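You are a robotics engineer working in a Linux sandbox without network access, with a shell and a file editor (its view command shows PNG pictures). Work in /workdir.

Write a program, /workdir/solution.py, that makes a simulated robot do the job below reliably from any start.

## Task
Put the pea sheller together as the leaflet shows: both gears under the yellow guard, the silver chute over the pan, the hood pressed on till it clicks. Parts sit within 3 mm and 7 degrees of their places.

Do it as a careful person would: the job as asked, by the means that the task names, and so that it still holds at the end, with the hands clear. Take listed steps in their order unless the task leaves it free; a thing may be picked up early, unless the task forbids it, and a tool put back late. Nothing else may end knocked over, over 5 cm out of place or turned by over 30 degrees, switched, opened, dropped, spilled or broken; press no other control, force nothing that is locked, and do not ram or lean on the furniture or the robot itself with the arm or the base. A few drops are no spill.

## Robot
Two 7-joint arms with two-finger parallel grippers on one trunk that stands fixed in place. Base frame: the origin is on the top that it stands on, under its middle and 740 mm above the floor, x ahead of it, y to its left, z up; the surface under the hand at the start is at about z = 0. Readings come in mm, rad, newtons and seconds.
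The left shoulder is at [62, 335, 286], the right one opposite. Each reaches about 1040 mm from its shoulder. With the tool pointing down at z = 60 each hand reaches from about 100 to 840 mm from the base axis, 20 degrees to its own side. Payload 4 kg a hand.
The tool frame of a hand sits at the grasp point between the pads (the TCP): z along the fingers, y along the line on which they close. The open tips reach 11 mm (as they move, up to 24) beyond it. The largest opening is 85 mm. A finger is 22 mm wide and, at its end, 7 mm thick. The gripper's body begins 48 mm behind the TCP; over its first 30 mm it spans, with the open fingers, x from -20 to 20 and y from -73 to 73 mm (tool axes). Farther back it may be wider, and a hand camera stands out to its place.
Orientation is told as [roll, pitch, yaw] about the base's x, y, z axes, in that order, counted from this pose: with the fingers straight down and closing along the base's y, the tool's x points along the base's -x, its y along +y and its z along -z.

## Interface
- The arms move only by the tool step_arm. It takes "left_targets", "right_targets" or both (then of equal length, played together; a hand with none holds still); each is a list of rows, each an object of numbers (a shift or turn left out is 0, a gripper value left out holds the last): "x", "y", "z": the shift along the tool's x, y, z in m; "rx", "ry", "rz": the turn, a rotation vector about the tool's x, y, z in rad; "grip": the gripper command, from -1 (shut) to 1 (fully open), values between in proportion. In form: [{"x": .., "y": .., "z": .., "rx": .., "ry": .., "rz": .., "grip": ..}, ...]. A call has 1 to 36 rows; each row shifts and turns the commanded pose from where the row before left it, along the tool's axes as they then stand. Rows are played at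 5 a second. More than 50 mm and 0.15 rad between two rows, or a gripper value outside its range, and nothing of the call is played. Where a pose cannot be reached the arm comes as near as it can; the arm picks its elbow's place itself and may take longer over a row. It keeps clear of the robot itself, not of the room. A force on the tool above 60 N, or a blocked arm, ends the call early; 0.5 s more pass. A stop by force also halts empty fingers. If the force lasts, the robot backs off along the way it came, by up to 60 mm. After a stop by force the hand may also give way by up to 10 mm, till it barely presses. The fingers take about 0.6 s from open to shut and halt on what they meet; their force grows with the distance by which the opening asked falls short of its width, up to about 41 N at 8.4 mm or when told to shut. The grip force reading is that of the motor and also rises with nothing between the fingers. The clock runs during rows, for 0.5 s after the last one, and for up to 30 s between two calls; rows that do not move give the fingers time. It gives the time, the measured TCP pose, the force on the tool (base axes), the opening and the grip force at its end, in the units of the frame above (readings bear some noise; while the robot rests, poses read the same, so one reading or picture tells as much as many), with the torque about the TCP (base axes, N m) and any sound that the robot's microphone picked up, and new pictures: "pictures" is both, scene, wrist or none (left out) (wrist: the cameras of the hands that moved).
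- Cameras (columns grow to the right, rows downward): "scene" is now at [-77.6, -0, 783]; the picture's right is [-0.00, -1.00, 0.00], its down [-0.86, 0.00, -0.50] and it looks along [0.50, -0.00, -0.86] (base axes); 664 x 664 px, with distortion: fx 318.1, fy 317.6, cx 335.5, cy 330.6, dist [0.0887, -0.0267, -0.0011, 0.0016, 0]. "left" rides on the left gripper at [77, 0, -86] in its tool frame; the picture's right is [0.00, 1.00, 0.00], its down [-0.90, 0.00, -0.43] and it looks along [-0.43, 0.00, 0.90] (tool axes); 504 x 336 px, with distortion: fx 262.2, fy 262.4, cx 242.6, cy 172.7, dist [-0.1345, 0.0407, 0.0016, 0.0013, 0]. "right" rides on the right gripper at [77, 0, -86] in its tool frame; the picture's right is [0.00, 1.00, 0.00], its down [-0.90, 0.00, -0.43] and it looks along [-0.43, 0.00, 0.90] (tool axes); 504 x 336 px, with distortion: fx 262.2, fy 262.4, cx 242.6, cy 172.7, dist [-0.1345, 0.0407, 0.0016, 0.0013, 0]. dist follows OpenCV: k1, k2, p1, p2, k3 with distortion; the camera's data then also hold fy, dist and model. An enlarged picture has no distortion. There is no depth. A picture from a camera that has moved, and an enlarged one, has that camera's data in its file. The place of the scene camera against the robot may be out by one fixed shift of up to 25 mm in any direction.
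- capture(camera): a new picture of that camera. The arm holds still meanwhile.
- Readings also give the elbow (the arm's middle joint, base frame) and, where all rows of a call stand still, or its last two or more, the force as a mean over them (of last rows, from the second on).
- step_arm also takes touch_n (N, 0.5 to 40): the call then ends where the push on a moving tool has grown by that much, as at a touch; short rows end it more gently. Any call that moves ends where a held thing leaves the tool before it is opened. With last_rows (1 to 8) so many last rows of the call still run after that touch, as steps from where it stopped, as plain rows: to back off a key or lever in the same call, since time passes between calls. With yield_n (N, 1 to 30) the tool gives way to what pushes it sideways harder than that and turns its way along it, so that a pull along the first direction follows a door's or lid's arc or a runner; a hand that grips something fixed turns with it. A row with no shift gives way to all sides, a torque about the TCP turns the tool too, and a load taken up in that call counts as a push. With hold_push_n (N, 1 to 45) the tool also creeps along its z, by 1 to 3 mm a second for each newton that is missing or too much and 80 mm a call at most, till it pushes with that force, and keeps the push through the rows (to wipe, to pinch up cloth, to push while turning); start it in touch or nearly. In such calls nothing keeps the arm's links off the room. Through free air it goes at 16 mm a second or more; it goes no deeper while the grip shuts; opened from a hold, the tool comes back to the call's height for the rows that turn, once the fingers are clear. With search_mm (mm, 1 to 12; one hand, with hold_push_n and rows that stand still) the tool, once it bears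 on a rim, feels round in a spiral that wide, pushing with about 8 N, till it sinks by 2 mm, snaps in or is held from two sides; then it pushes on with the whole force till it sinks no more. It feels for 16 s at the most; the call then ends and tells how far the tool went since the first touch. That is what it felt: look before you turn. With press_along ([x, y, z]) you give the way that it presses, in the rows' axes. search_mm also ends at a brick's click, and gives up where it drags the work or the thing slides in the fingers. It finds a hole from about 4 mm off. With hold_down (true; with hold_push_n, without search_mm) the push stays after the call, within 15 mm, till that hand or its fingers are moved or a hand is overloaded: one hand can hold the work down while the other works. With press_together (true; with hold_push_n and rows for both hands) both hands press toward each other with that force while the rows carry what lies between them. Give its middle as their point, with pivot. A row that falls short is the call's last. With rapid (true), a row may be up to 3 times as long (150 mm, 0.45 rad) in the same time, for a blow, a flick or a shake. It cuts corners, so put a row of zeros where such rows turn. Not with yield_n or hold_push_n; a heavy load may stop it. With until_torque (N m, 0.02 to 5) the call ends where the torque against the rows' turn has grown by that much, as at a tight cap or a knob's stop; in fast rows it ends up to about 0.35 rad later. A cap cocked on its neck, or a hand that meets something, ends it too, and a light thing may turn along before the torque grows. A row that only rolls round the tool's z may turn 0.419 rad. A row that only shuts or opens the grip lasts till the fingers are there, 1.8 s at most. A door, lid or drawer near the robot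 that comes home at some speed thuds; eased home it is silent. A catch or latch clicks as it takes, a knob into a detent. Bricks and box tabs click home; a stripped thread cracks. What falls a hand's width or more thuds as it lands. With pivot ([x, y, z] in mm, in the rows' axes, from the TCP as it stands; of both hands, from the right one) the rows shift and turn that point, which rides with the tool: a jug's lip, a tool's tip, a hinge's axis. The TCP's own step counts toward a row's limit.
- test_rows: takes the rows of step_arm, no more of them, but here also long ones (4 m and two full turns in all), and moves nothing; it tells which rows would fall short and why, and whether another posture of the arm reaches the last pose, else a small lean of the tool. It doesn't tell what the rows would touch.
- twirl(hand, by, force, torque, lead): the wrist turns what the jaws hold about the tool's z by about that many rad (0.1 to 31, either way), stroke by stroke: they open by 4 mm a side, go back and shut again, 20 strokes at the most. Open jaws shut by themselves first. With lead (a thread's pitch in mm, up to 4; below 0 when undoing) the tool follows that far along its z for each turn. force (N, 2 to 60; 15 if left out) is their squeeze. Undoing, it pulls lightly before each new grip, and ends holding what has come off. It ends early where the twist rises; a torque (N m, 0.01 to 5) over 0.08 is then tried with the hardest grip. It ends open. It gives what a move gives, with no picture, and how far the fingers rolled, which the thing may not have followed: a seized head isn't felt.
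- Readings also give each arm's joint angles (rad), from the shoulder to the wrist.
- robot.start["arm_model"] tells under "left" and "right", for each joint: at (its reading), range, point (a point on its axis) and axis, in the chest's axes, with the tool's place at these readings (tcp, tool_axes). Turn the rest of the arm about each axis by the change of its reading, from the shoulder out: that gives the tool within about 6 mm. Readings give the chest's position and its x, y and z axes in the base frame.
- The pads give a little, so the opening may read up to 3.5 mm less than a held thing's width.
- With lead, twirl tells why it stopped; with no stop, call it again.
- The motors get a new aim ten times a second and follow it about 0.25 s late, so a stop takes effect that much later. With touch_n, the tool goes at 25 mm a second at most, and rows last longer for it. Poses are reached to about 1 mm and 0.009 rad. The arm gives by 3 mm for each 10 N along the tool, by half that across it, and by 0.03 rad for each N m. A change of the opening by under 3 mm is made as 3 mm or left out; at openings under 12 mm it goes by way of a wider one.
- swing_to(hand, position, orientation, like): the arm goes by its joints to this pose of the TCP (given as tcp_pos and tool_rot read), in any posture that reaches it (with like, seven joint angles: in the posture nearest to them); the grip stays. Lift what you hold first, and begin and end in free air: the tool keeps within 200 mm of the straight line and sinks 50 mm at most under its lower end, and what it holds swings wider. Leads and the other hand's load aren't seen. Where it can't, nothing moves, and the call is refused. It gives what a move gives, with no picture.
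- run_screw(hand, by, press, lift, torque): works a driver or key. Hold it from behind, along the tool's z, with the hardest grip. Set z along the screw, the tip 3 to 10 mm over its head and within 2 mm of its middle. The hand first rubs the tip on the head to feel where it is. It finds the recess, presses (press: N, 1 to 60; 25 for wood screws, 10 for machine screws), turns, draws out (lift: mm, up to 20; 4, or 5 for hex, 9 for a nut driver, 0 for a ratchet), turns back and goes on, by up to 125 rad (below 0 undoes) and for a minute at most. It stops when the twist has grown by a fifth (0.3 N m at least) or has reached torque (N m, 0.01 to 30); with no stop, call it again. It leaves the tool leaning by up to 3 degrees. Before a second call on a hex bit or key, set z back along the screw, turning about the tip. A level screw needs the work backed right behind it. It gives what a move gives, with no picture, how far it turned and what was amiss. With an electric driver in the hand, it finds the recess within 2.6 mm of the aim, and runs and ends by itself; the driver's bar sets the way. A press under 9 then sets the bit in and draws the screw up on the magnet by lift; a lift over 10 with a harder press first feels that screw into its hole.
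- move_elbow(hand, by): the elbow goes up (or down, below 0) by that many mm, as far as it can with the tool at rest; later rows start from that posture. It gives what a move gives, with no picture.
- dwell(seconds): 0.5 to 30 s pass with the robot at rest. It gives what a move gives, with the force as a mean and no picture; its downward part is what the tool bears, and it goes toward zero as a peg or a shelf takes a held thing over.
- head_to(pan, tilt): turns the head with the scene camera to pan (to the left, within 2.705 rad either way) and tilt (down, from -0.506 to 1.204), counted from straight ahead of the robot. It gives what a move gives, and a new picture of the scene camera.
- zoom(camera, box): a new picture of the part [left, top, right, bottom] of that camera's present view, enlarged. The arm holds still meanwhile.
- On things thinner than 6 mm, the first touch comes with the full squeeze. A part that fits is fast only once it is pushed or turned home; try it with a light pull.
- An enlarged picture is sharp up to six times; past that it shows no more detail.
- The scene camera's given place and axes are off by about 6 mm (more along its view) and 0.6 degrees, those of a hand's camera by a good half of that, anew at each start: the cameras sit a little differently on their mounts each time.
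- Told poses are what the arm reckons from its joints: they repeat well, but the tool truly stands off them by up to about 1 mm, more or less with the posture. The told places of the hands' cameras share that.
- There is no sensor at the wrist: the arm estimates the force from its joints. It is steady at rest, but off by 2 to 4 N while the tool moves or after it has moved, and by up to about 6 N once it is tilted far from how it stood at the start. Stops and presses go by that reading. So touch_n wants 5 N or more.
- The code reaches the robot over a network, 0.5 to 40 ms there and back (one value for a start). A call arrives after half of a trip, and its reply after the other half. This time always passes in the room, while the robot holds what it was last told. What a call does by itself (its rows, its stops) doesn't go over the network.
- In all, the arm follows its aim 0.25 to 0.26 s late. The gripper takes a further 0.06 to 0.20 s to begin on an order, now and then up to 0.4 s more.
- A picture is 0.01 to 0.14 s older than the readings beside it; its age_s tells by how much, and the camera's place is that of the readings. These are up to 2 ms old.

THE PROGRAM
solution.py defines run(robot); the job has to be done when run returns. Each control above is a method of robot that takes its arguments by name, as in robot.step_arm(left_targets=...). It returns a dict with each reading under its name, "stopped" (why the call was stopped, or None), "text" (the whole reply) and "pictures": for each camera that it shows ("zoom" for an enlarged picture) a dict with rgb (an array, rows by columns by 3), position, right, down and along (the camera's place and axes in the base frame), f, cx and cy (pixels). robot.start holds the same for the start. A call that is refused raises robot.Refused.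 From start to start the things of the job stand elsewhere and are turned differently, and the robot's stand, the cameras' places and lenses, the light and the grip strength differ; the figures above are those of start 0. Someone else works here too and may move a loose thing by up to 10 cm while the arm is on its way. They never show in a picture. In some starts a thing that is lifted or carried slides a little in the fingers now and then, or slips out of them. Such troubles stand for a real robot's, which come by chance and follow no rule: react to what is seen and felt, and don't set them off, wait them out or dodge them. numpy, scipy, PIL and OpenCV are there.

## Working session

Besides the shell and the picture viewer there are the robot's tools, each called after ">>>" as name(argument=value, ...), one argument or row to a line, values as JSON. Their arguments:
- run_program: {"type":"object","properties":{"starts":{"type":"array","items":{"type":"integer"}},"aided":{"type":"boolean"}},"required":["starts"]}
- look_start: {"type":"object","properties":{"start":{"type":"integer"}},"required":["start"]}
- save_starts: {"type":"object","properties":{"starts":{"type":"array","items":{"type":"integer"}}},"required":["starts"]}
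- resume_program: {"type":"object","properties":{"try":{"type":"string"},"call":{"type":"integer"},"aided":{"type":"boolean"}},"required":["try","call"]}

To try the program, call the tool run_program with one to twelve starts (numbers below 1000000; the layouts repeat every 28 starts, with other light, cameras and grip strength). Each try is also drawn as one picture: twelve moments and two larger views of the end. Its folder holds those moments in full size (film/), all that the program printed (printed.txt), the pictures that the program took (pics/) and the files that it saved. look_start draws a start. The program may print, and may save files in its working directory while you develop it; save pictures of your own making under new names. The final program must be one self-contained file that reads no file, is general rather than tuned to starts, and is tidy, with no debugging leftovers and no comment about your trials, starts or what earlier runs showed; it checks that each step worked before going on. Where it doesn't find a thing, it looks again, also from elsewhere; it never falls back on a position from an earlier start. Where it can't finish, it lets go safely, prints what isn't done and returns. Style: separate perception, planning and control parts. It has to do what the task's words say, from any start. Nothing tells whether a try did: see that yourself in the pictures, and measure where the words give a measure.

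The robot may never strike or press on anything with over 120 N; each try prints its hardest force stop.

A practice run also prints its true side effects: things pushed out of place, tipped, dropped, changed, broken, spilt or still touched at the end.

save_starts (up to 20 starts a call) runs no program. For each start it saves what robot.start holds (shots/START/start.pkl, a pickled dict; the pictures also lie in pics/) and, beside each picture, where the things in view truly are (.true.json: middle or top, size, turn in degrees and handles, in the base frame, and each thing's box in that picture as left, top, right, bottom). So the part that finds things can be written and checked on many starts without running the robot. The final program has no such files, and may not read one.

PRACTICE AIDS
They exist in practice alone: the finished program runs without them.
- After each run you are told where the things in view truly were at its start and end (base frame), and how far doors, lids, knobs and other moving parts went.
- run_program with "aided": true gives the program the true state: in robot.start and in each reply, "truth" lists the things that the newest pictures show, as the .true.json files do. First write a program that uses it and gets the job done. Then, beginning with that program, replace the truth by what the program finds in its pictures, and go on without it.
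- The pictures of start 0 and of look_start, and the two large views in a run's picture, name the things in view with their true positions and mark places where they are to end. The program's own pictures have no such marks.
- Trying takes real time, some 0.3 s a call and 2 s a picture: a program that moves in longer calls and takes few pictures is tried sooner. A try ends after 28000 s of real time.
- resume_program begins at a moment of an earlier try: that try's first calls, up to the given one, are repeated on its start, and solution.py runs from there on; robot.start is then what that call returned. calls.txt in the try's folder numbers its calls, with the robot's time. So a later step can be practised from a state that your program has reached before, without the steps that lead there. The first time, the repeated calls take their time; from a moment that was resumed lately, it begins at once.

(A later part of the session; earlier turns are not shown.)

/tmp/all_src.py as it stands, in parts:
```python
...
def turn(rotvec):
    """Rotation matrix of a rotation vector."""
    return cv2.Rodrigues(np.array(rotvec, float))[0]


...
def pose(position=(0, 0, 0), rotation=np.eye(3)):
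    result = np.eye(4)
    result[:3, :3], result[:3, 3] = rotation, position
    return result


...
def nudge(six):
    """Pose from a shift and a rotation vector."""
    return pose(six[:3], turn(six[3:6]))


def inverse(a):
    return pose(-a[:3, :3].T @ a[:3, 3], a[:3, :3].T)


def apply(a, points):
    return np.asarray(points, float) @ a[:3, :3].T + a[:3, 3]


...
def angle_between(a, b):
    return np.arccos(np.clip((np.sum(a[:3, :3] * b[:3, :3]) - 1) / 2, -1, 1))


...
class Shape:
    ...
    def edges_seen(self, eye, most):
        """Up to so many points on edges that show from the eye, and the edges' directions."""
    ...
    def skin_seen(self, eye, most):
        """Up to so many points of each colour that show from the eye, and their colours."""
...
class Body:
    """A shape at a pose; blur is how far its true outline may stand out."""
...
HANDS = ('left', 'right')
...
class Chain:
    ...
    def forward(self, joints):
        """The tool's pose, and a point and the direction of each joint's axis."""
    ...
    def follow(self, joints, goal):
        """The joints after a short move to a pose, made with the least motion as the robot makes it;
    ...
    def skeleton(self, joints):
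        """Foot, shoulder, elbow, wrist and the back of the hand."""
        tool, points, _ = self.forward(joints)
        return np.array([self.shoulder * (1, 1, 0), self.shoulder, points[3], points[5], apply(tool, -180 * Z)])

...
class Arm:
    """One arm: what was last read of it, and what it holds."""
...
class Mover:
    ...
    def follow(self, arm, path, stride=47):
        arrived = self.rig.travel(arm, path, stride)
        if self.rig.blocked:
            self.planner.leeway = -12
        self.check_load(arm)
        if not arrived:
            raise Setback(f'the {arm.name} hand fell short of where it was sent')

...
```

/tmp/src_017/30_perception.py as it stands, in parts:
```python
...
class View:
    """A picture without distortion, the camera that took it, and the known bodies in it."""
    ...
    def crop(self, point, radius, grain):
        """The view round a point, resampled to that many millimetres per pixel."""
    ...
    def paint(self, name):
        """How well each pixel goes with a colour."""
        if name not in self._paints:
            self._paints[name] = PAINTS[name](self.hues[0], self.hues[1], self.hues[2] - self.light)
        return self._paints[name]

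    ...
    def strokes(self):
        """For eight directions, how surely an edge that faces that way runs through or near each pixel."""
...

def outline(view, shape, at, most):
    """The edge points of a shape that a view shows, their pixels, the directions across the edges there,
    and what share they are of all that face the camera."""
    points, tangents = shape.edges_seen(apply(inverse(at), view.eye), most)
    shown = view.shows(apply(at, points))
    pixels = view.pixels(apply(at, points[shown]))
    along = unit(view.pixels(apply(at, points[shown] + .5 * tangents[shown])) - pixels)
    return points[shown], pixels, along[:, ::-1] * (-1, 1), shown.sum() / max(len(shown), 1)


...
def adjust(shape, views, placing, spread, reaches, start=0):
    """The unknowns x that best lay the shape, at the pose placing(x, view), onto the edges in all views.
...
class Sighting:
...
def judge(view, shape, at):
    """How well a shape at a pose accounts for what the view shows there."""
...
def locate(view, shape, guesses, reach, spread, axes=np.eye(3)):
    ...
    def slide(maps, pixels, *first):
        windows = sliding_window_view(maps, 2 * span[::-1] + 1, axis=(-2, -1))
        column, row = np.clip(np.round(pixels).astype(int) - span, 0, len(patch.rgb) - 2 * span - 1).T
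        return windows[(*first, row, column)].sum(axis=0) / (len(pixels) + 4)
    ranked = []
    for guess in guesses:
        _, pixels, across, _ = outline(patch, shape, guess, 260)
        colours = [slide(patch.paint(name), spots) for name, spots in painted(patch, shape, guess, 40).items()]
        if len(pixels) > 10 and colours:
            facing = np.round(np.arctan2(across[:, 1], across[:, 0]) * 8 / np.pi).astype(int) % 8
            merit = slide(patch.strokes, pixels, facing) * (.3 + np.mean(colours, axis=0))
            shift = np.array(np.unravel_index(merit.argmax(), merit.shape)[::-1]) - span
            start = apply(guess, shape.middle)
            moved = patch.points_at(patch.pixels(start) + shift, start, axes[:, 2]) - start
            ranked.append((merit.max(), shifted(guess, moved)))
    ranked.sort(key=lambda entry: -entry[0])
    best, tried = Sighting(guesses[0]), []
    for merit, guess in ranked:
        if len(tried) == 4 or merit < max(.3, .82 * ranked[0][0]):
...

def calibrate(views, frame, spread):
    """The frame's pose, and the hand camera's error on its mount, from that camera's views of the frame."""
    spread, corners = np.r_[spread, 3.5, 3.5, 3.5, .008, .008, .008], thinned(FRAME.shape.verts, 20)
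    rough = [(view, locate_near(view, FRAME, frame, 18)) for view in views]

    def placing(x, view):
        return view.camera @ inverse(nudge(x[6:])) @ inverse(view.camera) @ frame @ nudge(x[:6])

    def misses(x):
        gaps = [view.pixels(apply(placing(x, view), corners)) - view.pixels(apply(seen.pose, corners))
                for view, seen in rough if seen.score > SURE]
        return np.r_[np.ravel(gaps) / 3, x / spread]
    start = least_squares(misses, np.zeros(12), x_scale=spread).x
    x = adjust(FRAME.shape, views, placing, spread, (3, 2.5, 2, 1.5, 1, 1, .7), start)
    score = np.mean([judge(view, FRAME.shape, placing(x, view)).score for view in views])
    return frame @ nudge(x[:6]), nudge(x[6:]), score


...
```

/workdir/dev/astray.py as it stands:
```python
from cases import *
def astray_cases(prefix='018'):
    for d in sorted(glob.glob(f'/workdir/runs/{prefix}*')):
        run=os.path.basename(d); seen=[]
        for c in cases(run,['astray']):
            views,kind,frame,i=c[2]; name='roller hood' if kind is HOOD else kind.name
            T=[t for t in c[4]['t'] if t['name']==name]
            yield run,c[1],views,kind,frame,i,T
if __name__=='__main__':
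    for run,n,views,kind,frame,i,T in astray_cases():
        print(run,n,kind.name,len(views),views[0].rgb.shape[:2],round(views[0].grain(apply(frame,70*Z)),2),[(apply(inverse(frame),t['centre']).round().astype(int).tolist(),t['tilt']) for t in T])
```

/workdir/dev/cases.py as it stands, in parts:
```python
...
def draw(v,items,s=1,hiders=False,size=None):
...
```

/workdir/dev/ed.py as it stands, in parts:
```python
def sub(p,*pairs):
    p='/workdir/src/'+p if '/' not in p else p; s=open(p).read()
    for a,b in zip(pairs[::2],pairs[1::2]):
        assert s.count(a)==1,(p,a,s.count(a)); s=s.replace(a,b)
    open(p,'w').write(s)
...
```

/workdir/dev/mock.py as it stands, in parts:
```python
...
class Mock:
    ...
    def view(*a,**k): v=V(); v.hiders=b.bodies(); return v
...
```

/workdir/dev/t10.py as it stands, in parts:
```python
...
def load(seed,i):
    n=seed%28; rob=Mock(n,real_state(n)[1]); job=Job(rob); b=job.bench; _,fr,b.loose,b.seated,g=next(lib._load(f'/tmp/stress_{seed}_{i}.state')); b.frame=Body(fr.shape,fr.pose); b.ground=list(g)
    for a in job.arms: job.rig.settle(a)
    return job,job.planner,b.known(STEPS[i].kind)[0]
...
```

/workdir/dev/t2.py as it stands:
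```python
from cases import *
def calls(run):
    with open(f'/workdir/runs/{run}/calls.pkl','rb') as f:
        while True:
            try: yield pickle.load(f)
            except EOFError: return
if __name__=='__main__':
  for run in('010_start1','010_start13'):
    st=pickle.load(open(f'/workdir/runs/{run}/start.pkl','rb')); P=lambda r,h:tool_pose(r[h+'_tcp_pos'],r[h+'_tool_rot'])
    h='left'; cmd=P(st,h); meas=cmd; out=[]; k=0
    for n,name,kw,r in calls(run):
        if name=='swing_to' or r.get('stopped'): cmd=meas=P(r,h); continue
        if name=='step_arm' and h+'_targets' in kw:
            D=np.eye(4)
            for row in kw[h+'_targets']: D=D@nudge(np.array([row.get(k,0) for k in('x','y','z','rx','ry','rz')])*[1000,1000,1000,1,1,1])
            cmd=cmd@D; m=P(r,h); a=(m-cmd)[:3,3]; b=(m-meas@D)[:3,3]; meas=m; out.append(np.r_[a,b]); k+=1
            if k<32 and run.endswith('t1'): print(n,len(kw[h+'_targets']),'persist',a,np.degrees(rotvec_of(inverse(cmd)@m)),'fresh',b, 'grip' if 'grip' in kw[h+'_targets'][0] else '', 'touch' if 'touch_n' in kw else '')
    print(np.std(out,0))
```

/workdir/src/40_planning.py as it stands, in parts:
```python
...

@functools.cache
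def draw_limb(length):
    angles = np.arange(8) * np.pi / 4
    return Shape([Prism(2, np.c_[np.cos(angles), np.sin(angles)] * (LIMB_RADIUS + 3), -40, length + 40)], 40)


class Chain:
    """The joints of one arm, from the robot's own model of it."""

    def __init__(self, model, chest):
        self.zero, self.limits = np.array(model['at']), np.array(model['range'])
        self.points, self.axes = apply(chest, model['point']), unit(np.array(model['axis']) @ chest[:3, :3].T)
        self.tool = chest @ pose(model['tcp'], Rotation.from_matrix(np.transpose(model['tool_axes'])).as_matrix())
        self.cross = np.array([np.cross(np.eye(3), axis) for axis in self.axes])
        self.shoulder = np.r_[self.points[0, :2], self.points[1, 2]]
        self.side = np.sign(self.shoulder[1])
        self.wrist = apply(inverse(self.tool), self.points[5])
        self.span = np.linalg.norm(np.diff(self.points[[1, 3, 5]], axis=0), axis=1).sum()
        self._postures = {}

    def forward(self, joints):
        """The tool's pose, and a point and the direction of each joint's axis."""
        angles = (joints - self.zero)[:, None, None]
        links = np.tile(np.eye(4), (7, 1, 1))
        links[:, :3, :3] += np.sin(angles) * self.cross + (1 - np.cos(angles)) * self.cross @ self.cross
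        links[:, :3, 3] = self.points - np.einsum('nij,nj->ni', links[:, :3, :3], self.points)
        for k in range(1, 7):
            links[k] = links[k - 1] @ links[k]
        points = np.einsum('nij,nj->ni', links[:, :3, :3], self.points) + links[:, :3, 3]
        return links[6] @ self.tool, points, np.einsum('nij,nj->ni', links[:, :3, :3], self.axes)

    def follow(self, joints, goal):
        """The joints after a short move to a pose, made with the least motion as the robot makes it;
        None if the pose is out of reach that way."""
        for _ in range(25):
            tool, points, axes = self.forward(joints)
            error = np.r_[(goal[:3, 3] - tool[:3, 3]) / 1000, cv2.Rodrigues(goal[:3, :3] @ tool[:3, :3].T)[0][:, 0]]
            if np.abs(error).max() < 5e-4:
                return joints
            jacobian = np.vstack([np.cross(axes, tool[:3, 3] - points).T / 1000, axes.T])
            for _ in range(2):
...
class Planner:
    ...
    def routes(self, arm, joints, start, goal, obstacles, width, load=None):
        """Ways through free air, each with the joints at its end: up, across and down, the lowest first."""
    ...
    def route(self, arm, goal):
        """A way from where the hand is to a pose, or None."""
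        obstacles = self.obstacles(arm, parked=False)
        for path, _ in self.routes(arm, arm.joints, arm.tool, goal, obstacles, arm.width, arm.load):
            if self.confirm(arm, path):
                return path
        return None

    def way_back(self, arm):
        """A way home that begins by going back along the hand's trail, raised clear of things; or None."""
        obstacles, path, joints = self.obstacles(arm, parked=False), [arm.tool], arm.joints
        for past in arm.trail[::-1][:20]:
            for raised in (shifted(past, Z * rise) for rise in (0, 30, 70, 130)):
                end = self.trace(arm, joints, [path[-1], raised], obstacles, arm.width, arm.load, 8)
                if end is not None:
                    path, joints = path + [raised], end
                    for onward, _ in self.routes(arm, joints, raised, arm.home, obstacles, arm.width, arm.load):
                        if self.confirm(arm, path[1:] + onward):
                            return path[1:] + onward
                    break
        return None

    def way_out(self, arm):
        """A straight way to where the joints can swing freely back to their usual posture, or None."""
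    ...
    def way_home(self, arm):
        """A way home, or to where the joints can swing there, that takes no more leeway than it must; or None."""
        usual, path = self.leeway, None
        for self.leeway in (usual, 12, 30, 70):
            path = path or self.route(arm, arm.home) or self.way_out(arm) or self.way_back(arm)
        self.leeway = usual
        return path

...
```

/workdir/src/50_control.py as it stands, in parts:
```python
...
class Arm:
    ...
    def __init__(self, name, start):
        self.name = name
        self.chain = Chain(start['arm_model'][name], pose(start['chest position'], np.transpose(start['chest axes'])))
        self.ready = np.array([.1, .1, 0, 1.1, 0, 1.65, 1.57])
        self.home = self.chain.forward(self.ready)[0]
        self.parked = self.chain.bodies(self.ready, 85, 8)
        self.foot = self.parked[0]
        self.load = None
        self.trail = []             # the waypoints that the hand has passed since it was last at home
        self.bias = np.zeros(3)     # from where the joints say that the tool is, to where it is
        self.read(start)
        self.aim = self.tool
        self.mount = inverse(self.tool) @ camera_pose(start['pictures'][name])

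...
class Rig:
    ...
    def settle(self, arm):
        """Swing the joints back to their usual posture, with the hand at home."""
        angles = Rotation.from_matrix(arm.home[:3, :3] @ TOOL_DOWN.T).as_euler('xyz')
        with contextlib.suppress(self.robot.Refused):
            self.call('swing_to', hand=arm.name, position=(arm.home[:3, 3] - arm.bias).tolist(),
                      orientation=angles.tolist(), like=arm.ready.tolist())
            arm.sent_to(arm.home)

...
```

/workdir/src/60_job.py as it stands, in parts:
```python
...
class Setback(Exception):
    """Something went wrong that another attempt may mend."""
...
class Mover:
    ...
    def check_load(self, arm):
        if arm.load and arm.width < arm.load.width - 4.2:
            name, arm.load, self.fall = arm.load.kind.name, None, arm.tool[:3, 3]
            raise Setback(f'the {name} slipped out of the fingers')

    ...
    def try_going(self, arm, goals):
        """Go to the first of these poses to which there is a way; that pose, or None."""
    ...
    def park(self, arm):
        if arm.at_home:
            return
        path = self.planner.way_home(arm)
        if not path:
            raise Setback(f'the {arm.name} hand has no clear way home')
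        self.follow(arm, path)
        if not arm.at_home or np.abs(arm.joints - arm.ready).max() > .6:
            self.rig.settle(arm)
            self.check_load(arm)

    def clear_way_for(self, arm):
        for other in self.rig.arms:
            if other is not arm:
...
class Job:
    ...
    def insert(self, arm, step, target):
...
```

```bash
cd /workdir/dev && cat > t19.py <<'EOF'
from replay import *
import os
D=[]
for d in sorted(glob.glob('/workdir/runs/01[678]*')):
    run=os.path.basename(d); st=pickle.load(open(d+'/start.pkl','rb')); arms={h:Arm(h,st) for h in HANDS}; prev=st
    for n,name,kw,r in calls(run):
        if 'left_tcp_pos' not in r: continue
        for h,a in arms.items():
            rows=kw.get(h+'_targets')
            if name=='step_arm' and rows and len(rows)>2 and len(kw)==1 and not r.get('stopped'):
                D.append((run,n,h,np.array(prev[h+'_joint angles']),np.array(r[h+'_joint angles']),[nudge(np.array([x.get(k,0) for k in('x','y','z','rx','ry','rz')])*[1000,1000,1000,1,1,1]) for x in rows],r['t']-prev['t'],prev[('left' if h=='right' else 'right')+'_joint angles']))
        prev=r
pickle.dump(D,open('/tmp/moves.pkl','wb')); print(len(D))
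E=[]
for run,n,h,q0,q1,rows,dt,_ in D:
    c=arms[h].chain; T=c.forward(q0)[0]; j=q0
    for R in rows:
        T=T@R; j=c.follow(j,T) if j is not None else None
    if j is not None: E.append((np.linalg.norm(c.skeleton(j)[2]-c.skeleton(q1)[2]),run,n,h,q0,q1,j,len(rows),dt))
e=np.array([x[0] for x in E]); print(np.percentile(e,[50,75,90,95,99,100]))
for x in sorted(E,key=lambda x:-x[0])[:25]: print('%.0f'%x[0],*x[1:4],x[4],'->',x[5],'pred',x[6][[0,1,2,4]],x[7],'%.1f'%x[8])
EOF
python t19.py
```

```text
3510
[ 1.73  2.87  4.91  7.65 19.45 94.3 ]
94 018_start20 263 left [-0.3   0.12 -0.5   1.09  0.09  1.65  1.5 ] -> [ 1.62  0.72  0.25  1.43 -0.19  1.03 -2.29] pred [ 1.29  0.74 -0.34  0.27] 23 5.4
84 017_start34 90 left [ 1.53  0.56  0.14  2.15  0.28  0.35 -1.32] -> [ 0.21  0.64 -0.76  1.52  0.35  1.    0.59] pred [ 0.52  0.53 -0.22 -0.05] 16 3.8
81 017_start57 410 left [ 0.25  0.09  0.17  1.11 -0.02  1.65  1.59] -> [ 1.93  0.7   0.61  1.57 -0.45  1.01 -2.58] pred [ 1.63  0.65  0.12 -0.09] 30 6.6
80 016_start28 322 left [ 0.14  0.1   0.04  1.1  -0.    1.65  1.57] -> [ 1.45  0.52  0.62  1.86  0.34  0.52 -1.22] pred [1.07 0.47 0.06 0.8 ] 20 4.7
67 016_start41 98 right [ 0.38  1.17  0.87  1.24 -1.52  1.59 -0.87] -> [ 0.12  0.4   0.18  1.99 -1.03  1.11  2.28] pred [ 0.48  0.45  0.67 -1.14] 36 7.8
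65 017_start57 316 left [ 0.07  0.1  -0.05  1.11  0.01  1.65  1.56] -> [ 1.48  0.25  0.42  1.82  0.24  0.9  -1.09] pred [ 0.86  0.27 -0.35  0.49] 14 7.3
62 017_start34 82 left [ 0.18  0.1   0.1   1.11 -0.01  1.65  1.58] -> [ 1.55  0.39  0.11  2.12  0.26  0.56 -1.33] pred [ 1.19  0.43 -0.37  0.56] 19 4.4
59 017_start57 381 right [ 0.38  0.52 -0.47  1.49  0.25  1.18  0.69] -> [ 1.75  0.56  0.15  1.76 -0.11  0.82 -1.06] pred [ 1.49  0.58 -0.22  0.17] 13 3.1
58 018_start47 143 left [-0.39  0.25 -0.94  1.16  0.34  1.62  0.93] -> [ 0.68  0.42 -0.26  2.    0.15  0.74 -0.91] pred [ 0.4   0.5  -0.64  0.41] 13 3.1
43 017_start46 70 left [ 0.09  0.55 -0.22  2.18  0.28  0.44  1.75] -> [ 0.79  0.61  0.07  1.4  -0.04  1.13  0.85] pred [ 0.61  0.62 -0.23  0.15] 14 3.5
41 017_start46 348 left [ 0.09  1.17 -0.31  0.74 -0.04  1.03  1.  ] -> [ 1.25  0.55  0.6   1.62 -0.06  0.77 -0.73] pred [1.07 0.51 0.32 0.17] 18 4.4
39 016_start60 219 right [ 0.19  0.1   0.11  1.1  -0.02  1.66  1.58] -> [ 1.32  0.72  0.15  1.43 -0.12  1.   -0.87] pred [ 1.18  0.72 -0.1   0.07] 19 4.3
39 017_start54 413 right [-0.29  0.12 -0.47  1.09  0.08  1.65  1.51] -> [ 1.2   0.75 -0.31  1.4   0.24  1.03 -1.09] pred [ 1.08  0.79 -0.54  0.43] 19 4.4
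35 017_start54 251 left [ 1.65  0.49  0.17  2.2   0.26  0.46 -1.73] -> [ 0.61  0.97 -0.25  1.73 -0.45  1.18 -0.49] pred [ 0.71  0.95 -0.09 -0.56] 15 3.6
34 017_start57 132 right [ 1.02  0.34  0.28  1.74 -0.11  1.07 -2.27] -> [ 0.3   0.64 -0.1   1.57  0.07  0.94 -1.22] pred [ 0.44  0.63  0.12 -0.09] 8 2.2
34 017_start46 183 right [ 0.32  0.71  0.02  2.08 -0.47 -0.44  0.2 ] -> [ 0.34  0.92  0.34  1.06 -0.29  1.21 -0.01] pred [ 0.43  0.95  0.58 -0.48] 11 3.5
34 018_start20 210 right [ 1.    0.13  0.51  1.97 -0.38  1.19  2.07] -> [ 1.52  0.48  0.8   1.62 -0.24  1.35  0.61] pred [ 1.37  0.44  0.56 -0.15] 11 2.8
34 017_start61 340 right [-0.26  0.12 -0.44  1.09  0.07  1.65  1.51] -> [ 0.82  0.46  0.05  1.65  0.35  0.86 -1.18] pred [ 0.64  0.48 -0.22  0.51] 17 9.4
33 018_start7 145 left [ 0.92  0.6  -0.27  1.23  0.23  1.26 -0.8 ] -> [-0.57  0.16 -0.86  1.09  0.17  1.66  1.45] pred [-0.07  0.1  -0.2   0.03] 14 4.0
32 017_start43 343 right [ 0.52  0.1   0.5   1.12 -0.07  1.65  1.62] -> [ 0.86  0.61  0.35  2.38 -2.17  0.79  2.75] pred [ 0.73  0.59  0.17 -2.25] 16 4.5
32 017_start57 319 left [ 1.48  0.25  0.42  1.82  0.24  0.9  -1.09] -> [ 0.01  0.1  -0.11  1.09  0.02  1.66  1.55] pred [ 0.76  0.1   0.77 -0.1 ] 14 3.9
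31 018_start22 456 left [ 0.61  0.65 -0.17  1.13  0.17  1.3  -0.74] -> [-0.58  0.18 -0.89  1.07  0.19  1.67  1.43] pred [-0.17  0.12 -0.34  0.06] 14 3.5
31 017_start45 736 left [-0.36  0.13 -0.56  1.09  0.1   1.65  1.5 ] -> [ 0.82  0.4  -0.19  1.59  0.44  1.01 -1.23] pred [ 0.65  0.43 -0.44  0.57] 17 7.6
30 018_start20 31 right [ 0.37  0.15 -0.2   1.94 -0.29  1.15  1.95] -> [1.08 0.41 0.13 1.61 0.02 1.31 0.34] pred [ 0.9   0.42 -0.12  0.1 ] 11 2.8
30 017_start46 314 right [ 0.01  0.94 -0.67  2.06 -0.48  0.5   2.24] -> [1.48 0.9  0.05 1.53 0.42 1.4  0.45] pred [ 1.39  0.91 -0.1   0.51] 19 4.4
```

```bash
cd /workdir && python - <<'EOF'
import sys; sys.path.insert(0,'dev')
from ed import *
sub('50_control.py',
'''        self.parked = self.chain.bodies''','''        self.porch = self.chain.forward(self.ready + .5 * np.eye(7)[0])[0]     # from here the joints swing home
        self.parked = self.chain.bodies''')
sub('40_planning.py',
'''        """A way home that begins by going back along the hand's trail, raised clear of things; or None."""''',
'''        """A way to the porch that begins by going back along the hand's trail, raised clear of things; or None."""''',
'''self.routes(arm, joints, raised, arm.home, obstacles''','''self.routes(arm, joints, raised, arm.porch, obstacles''',
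'''        """A way home, or to where the joints can swing there, that takes no more leeway than it must; or None."""''',
'''        """A way to where the joints can swing home that takes no more leeway than it must, or None."""''',
'''self.route(arm, arm.home) or self.way_out(arm)''','''self.route(arm, arm.porch) or self.way_out(arm)''')
sub('60_job.py',
'''        if not arm.at_home or np.abs(arm.joints - arm.ready).max() > .6:
            self.rig.settle(arm)
            self.check_load(arm)
''','''        self.rig.settle(arm)
        self.check_load(arm)
        if not arm.at_home and self.try_going(arm, [arm.home]) is None:
            raise Setback(f'the {arm.name} arm could not swing home')
''')
sub('30_perception.py',
'''def calibrate(views, frame, spread):''','''@functools.cache
def aspects(shape):
    """Directions all round a shape and, for each, what shows from there: points on edges, the edges' directions,
    and points in the shape's own colour. The points count from its middle."""
    heights, angles = np.linspace(-.995, .995, 200), 2.4 * np.arange(200)
    directions = np.c_[np.c_[np.cos(angles), np.sin(angles)] * np.sqrt(1 - heights ** 2)[:, None], heights]
    table = []
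    for eye in shape.middle + 280 * directions:
        (points, tangents), (skin, paints) = shape.edges_seen(eye, 400), shape.skin_seen(eye, 100)
        skin = np.vstack([skin[paints == shape.paint], shape.middle])
        table.append([rows[np.linspace(0, len(rows) - 1, count).astype(int)]
                      for rows, count in ((points - shape.middle, 72), (tangents, 72), (skin - shape.middle, 24))])
    return [np.array(column, np.float32) for column in (directions, *zip(*table))]


def strange_strokes(view):
    """A view's strokes, without those that the known bodies account for."""
    known = np.zeros(view.strokes.shape, np.uint8)
    for body in view.hiders:
        rest = View(view.rgb, view.f, view.middle, view.camera, [b for b in view.hiders if b is not body], view.light)
        _, pixels, across, _ = outline(rest, body.shape, body.pose, 4000)
        known[(facing_of(across), *np.round(pixels).astype(int).T[::-1])] = 1
    known = np.array([cv2.dilate(layer, np.ones((5, 5), np.uint8)) for layer in known])
    return view.strokes * (1 - .7 * (known | np.roll(known, 1, axis=0) | np.roll(known, -1, axis=0)))


def merits(view, strokes, shape, places, rotations):
    """Roughly how well each of many poses of a shape, given by its middle and its rotation, goes with a view."""
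    directions, edges, tangents, skin = aspects(shape)
    places = apply(inverse(view.camera), places).astype(np.float32)
    axes = (np.swapaxes(rotations, 1, 2) @ view.camera[:3, :3]).astype(np.float32)
    aspect = np.argmin((axes @ places[..., None])[..., 0] @ directions.T, axis=1)

    def at(points):
        local = points[aspect] @ axes + places[:, None]
        pixels = (local[..., :2] / local[..., 2:] * view.f + view.middle + .5).astype(int)
        return tuple(np.moveaxis(np.clip(pixels, 0, np.array(view.rgb.shape[1::-1]) - 1), -1, 0)[::-1])
    facing = facing_of((tangents[aspect] @ axes)[..., 1::-1] * (-1, 1))
    return strokes[(facing, *at(edges))].mean(axis=1) * (.1 + view.paint(shape.paint)[at(skin)].mean(axis=1))


def calibrate(views, frame, spread):''',
'''def outline(view, shape, at, most):''','''def facing_of(across):
    """To which of the eight directions of strokes these directions in a picture belong."""
    return np.round(np.arctan2(across[..., 1], across[..., 0]) * 8 / np.pi).astype(int) % 8


def outline(view, shape, at, most):''',
'''            facing = np.round(np.arctan2(across[:, 1], across[:, 0]) * 8 / np.pi).astype(int) % 8
            merit = slide(patch.strokes, pixels, facing) *''','''            merit = slide(patch.strokes, pixels, facing_of(across)) *''')
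EOF
cat > dev/try_astray.py <<'EOF'
from astray import *
from lib import *
def judged(views,shape,at):
    seen=[judge(v,shape,at) for v in views]; w=np.array([s.shown for s in seen])+1e-3
    return Sighting(at,float(np.dot([s.score for s in seen],w)/max(w.sum(),1.2)),w.mean())
def fitted(views,shape,guess,reach):
    pivot=pose(apply(guess,shape.middle)); rest=inverse(pivot)@guess
    x=adjust(shape,views,lambda x,_:pivot@nudge(x)@rest,(5,5,5,.2,.2,.2),np.geomspace(reach,1,5))
    return judged(views,shape,pivot@nudge(x)@rest)
def locate_astray(views,kind,centre,dbg=None):
    shape,rng=kind.shape,np.random.default_rng(0)
    size=np.linalg.norm(shape.verts-shape.middle,axis=1).max()
    places=centre+rng.uniform((-150,-150,-70),(150,150,110),(120000,3))
    votes=0
    for level,(grain,keep,noise,rounds) in enumerate(((size/16,1500,.3,3),(size/22,300,.18,4),(size/32,60,.08,5))):
        grain=min(grain,2.4*.75**level)
        patches=[v.crop(centre,170,grain) for v in views]; strokes=[strange_strokes(p) for p in patches]
        score=lambda P,R:sum(merits(p,s,shape,P,R) for p,s in zip(patches,strokes))/len(views)
        if level==0:
            for p,s in zip(patches,strokes):
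                sig=.3*shape.radius/grain
                m=cv2.GaussianBlur(p.paint(shape.paint)*cv2.GaussianBlur(s.max(0).astype(np.float32),(0,0),sig),(0,0),sig)
                c,r=np.clip(p.pixels(places),0,len(m)-1).astype(int).T; votes=votes+m[r,c]
            places=places[np.argsort(-votes)[:1500]]
            if dbg is not None: print('   vote rank of truth',[int(np.argmax(np.linalg.norm(places-t,axis=1)<.4*size)) if (np.linalg.norm(places-t,axis=1)<.4*size).any() else None for t in dbg],end=' ')
            places=np.repeat(places,20,axis=0); rotations=Rotation.random(len(places),random_state=rng).as_matrix()
        merit=score(places,rotations); o=np.argsort(-merit)[:keep]; places,rotations,merit=places[o],rotations[o],merit[o]
        kids=min(60,9000//keep)
        for _ in range(rounds):
            amp=noise*rng.uniform(.2,1,(keep*kids,1))
            P=np.repeat(places,kids,0)+rng.normal(0,1,(keep*kids,3))*amp*size*.5
            R=Rotation.from_rotvec(rng.normal(0,1,(keep*kids,3))*amp).as_matrix()@np.repeat(rotations,kids,0)
            m=score(P,R).reshape(keep,kids); b=m.argmax(1)+np.arange(keep)*kids; up=m.max(1)>merit
            places[up],rotations[up],merit[up]=P[b][up],R[b][up],m.max(1)[up]
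    tried=[]
    for k in np.argsort(-merit):
        g=pose(places[k]-rotations[k]@shape.middle,rotations[k])
        if len(tried)<6 and all(min(angle_between(g@t,o) for t in kind.twins)>.3 or np.linalg.norm(apply(o,shape.middle)-places[k])>6 for o in tried): tried.append(g)
    seen=[fitted(views,shape,g,2.5) for g in tried]
    best=max(seen,key=score_of)
    flips=[best.pose@pose(shape.centre,turn(a*np.pi))@pose(-shape.centre) for a in (X,Y,Z)]
    seen2=[fitted(views,shape,g,2.5) for g in flips]
    if dbg is not None: print('merit %.2f'%merit.max(),np.array([s.score for s in seen]),np.array([s.score for s in seen2]),end=' ')
    return max(seen+seen2,key=score_of)
if __name__=='__main__':
    ims=[]; sel=eval(sys.argv[1])
    for k,(run,n,views,kind,frame,i,T) in enumerate(astray_cases()):
        if k not in sel: continue
        centre=apply(frame,72*Z); near=[t for t in T if np.abs(np.array(t['centre'])-centre)[:2].max()<150]
        t0=time.process_time(); print(k,run[4:],n,kind.name[:6],end=' ')
        s=locate_astray(views,kind,centre,[np.array(t['centre']) for t in near]); c=apply(s.pose,kind.shape.centre); b=Body(kind.shape,s.pose)
        V=apply(s.pose,kind.shape.verts); bc=(V.min(0)+V.max(0))/2
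        t=min(near,key=lambda t:np.linalg.norm(t['centre']-c)) if near else None
        print('-> %.2f shown %.2f'%(s.score,s.shown),'err',min(np.linalg.norm(c-t['centre']),np.linalg.norm(bc-t['centre'])).round(1) if t else None,'tilt %.0f'%np.degrees(np.arccos(s.pose[2,2])),t and t['tilt'],'%.0fs'%(time.process_time()-t0),flush=True)
        v=max(views,key=lambda v:judge(v,kind.shape,s.pose).shown); ims.append(draw(v.crop(c,max(45,1.3*kind.shape.radius),.4),[(kind.shape,s.pose,f'{k} {s.score:.2f}')],size=220))
    pickle.dump(ims,open(f'/tmp/ims{sys.argv[2]}.pkl','wb'))
EOF
cd dev && export OMP_NUM_THREADS=1 OPENBLAS_NUM_THREADS=1 && (python try_astray.py "range(0,24,2)" a > /tmp/a.txt 2>&1 & python try_astray.py "range(1,24,2)" b > /tmp/b.txt 2>&1; wait); cat /tmp/a.txt /tmp/b.txt | sort -n -s -k1,1 | cut -c1-230
```

```text
0 start1 97 bronze    vote rank of truth [0] merit 0.65 [0.76 0.66 0.76 0.42 0.43 0.39] [0.67 0.67 0.76] -> 0.76 shown 0.96 err 1.3 tilt 21 21 9s
1 start1 136 bronze    vote rank of truth [0] merit 0.64 [0.75 0.66 0.6  0.72 0.52 0.41] [0.65 0.65 0.75] -> 0.75 shown 0.95 err 0.8 tilt 21 21 10s
2 start1 183 nylon     vote rank of truth [None, None] merit 0.42 [0.39 0.27 0.28 0.27 0.18 0.29] [0.33 0.33 0.33] -> 0.39 shown 0.32 err 129.5 tilt 107 90 8s
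3 start1 221 nylon     vote rank of truth [22, 207] merit 0.73 [0.66 0.68 0.55 0.48 0.58 0.46] [0.68 0.68 0.68] -> 0.68 shown 0.94 err 1.0 tilt 90 90 8s
4 start1 260 plain     vote rank of truth [] merit 0.28 [0.16 0.22 0.13 0.24 0.23 0.18] [0.26 0.15 0.16] -> 0.26 shown 0.75 err None tilt 79 None 6s
5 start14 118 crank     vote rank of truth [0] merit 0.58 [0.51 0.44 0.23 0.23 0.38 0.14] [0.2  0.12 0.11] -> 0.51 shown 0.82 err 2.0 tilt 4 0 7s
6 start14 155 nylon     vote rank of truth [] merit 0.45 [0.34 0.32 0.   0.41 0.31 0.33] [0.41 0.41 0.41] -> 0.41 shown 0.31 err None tilt 113 None 7s
7 start14 193 nylon     vote rank of truth [8] merit 0.74 [0.75 0.61 0.51 0.42 0.52 0.69] [0.76 0.76 0.76] -> 0.76 shown 0.95 err 0.5 tilt 91 90 8s
8 start14 230 plain     vote rank of truth [0] merit 0.58 [0.81 0.81 0.81 0.37 0.34 0.37] [0.81 0.48 0.48] -> 0.81 shown 0.89 err 0.9 tilt 112 75 7s
9 start14 267 pressu    vote rank of truth [0] merit 0.71 [0.7  0.65 0.49 0.48 0.46 0.41] [0.64 0.64 0.7 ] -> 0.70 shown 0.96 err 1.2 tilt 90 90 8s
10 start2 263 feed c    vote rank of truth [] merit 0.52 [0.76 0.38 0.32 0.27 0.3  0.38] [0.24 0.2  0.21] -> 0.76 shown 0.60 err None tilt 24 None 9s
11 start2 300 gear g    vote rank of truth [None] merit 0.46 [0.16 0.17 0.15 0.16 0.18 0.19] [0.17 0.17 0.2 ] -> 0.20 shown 0.44 err 183.1 tilt 35 0 9s
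12 start2 341 hood    vote rank of truth [0] merit 0.64 [0.63 0.43 0.25 0.28 0.35] [0.26 0.26 0.66] -> 0.66 shown 0.87 err 1.0 tilt 41 40 8s
13 start20 127 bronze    vote rank of truth [] merit 0.44 [0.8  0.72 0.44 0.39 0.4  0.41] [0.71 0.71 0.8 ] -> 0.80 shown 0.61 err None tilt 1 None 8s
14 start20 184 bronze    vote rank of truth [0] merit 0.81 [0.71 0.63 0.7  0.43 0.41 0.49] [0.63 0.63 0.7 ] -> 0.71 shown 0.98 err 1.0 tilt 91 90 8s
15 start20 220 crank     vote rank of truth [0] merit 0.63 [0.75 0.45 0.4  0.46 0.31 0.4 ] [0.02 0.03 0.06] -> 0.75 shown 0.87 err 0.9 tilt 21 21 7s
16 start20 257 nylon     vote rank of truth [] merit 0.41 [0.36 0.29 0.02 0.   0.32 0.25] [0.37 0.37 0.37] -> 0.37 shown 0.29 err None tilt 60 None 7s
17 start20 297 nylon     vote rank of truth [None] merit 0.42 [0.32 0.3  0.36 0.32 0.29 0.35] [0.35 0.35 0.35] -> 0.36 shown 0.78 err 122.6 tilt 27 0 8s
18 start22 299 plain     vote rank of truth [0] merit 0.46 [0.74 0.73 0.75 0.74 0.54 0.52] [0.74 0.44 0.44] -> 0.75 shown 0.94 err 1.6 tilt 170 49 6s
19 start22 338 pressu    vote rank of truth [55] merit 0.54 [0.76 0.37 0.38 0.34 0.4  0.31] [0.65 0.65 0.76] -> 0.76 shown 0.96 err 1.7 tilt 101 102 8s
20 start22 377 pressu    vote rank of truth [126] merit 0.54 [0.69 0.58 0.43 0.44 0.41 0.4 ] [0.57 0.58 0.69] -> 0.69 shown 0.93 err 1.8 tilt 100 102 8s
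21 start22 417 hull c    vote rank of truth [] merit 0.32 [0.39 0.25 0.23 0.23 0.32 0.37] [0.2  0.23 0.42] -> 0.42 shown 0.85 err None tilt 101 None 7s
22 start22 454 feed c    vote rank of truth [] merit 0.42 [0.32 0.22 0.23 0.2  0.36 0.25] [0.23 0.24 0.28] -> 0.36 shown 0.24 err None tilt 19 None 7s
23 start34 78 pea pa    vote rank of truth [2] merit 0.66 [0.83 0.55 0.41 0.42 0.43 0.4 ] [0.77 0.77 0.83] -> 0.83 shown 0.83 err 0.6 tilt 1 0 7s
```

```bash
cd /workdir; wc -l src/*.py; ls dev; cat dev/build.sh; cat dev/mockall.sh
```

```text
    17 src/00_head.py
   255 src/10_geometry.py
   279 src/20_kit.py
   555 src/30_perception.py
   652 src/40_planning.py
   213 src/50_control.py
   556 src/60_job.py
  2527 total
astray.py
base.py
bench.py
benchall.sh
both.sh
build.sh
cases.py
collect.py
colours.pkl
colours.py
colours2.py
debug.py
ed.py
eng.py
exp8.py
fit_frame.py
fit_misc.py
fit_parts.py
frameP.pkl
frameP2.pkl
frameP3.pkl
kin.py
layouts.pkl
layouts.py
lib.py
list_hard.py
mock.py
mockall.sh
mont.py
odd.py
odd.sh
partsP.pkl
refit.py
replay.py
rerun.py
show.py
show2.py
slips.py
stats.py
stress.py
stress.sh
sum.py
t1.py
t10.py
t11.py
t12.py
t13.py
t14.py
t15.py
t16.py
t17.py
t18.py
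t19.py
t2.py
t3.py
t4.py
t5.py
t6.py
t6.sh
t7.py
t8.py
t9.py
t_blob.py
t_leaf.py
t_leaf2.py
t_survey.py
track.py
tri.py
try_astray.py
why.py
# build.sh [debug [RESUME [LAST]]]
cd /workdir; cat src/*.py > solution.py
if [ -n "$1" ]; then printf "\nRESUME = ${2:-None}\nLAST = ${3:-None}\nDROPS = ${DROPS:-0}\n" >> solution.py; cat dev/debug.py >> solution.py; fi
python -c "import ast;ast.parse(open('/workdir/solution.py').read())" && wc -l solution.py
export OMP_NUM_THREADS=1 OPENBLAS_NUM_THREADS=1; cd /workdir/dev
(python mock.py "${1:-range(0,28,2)}" > /tmp/a.txt 2>&1 & python mock.py "${2:-range(1,28,2)}" > /tmp/b.txt 2>&1; wait); cat /tmp/a.txt /tmp/b.txt | sort -n -s -k1,1
```

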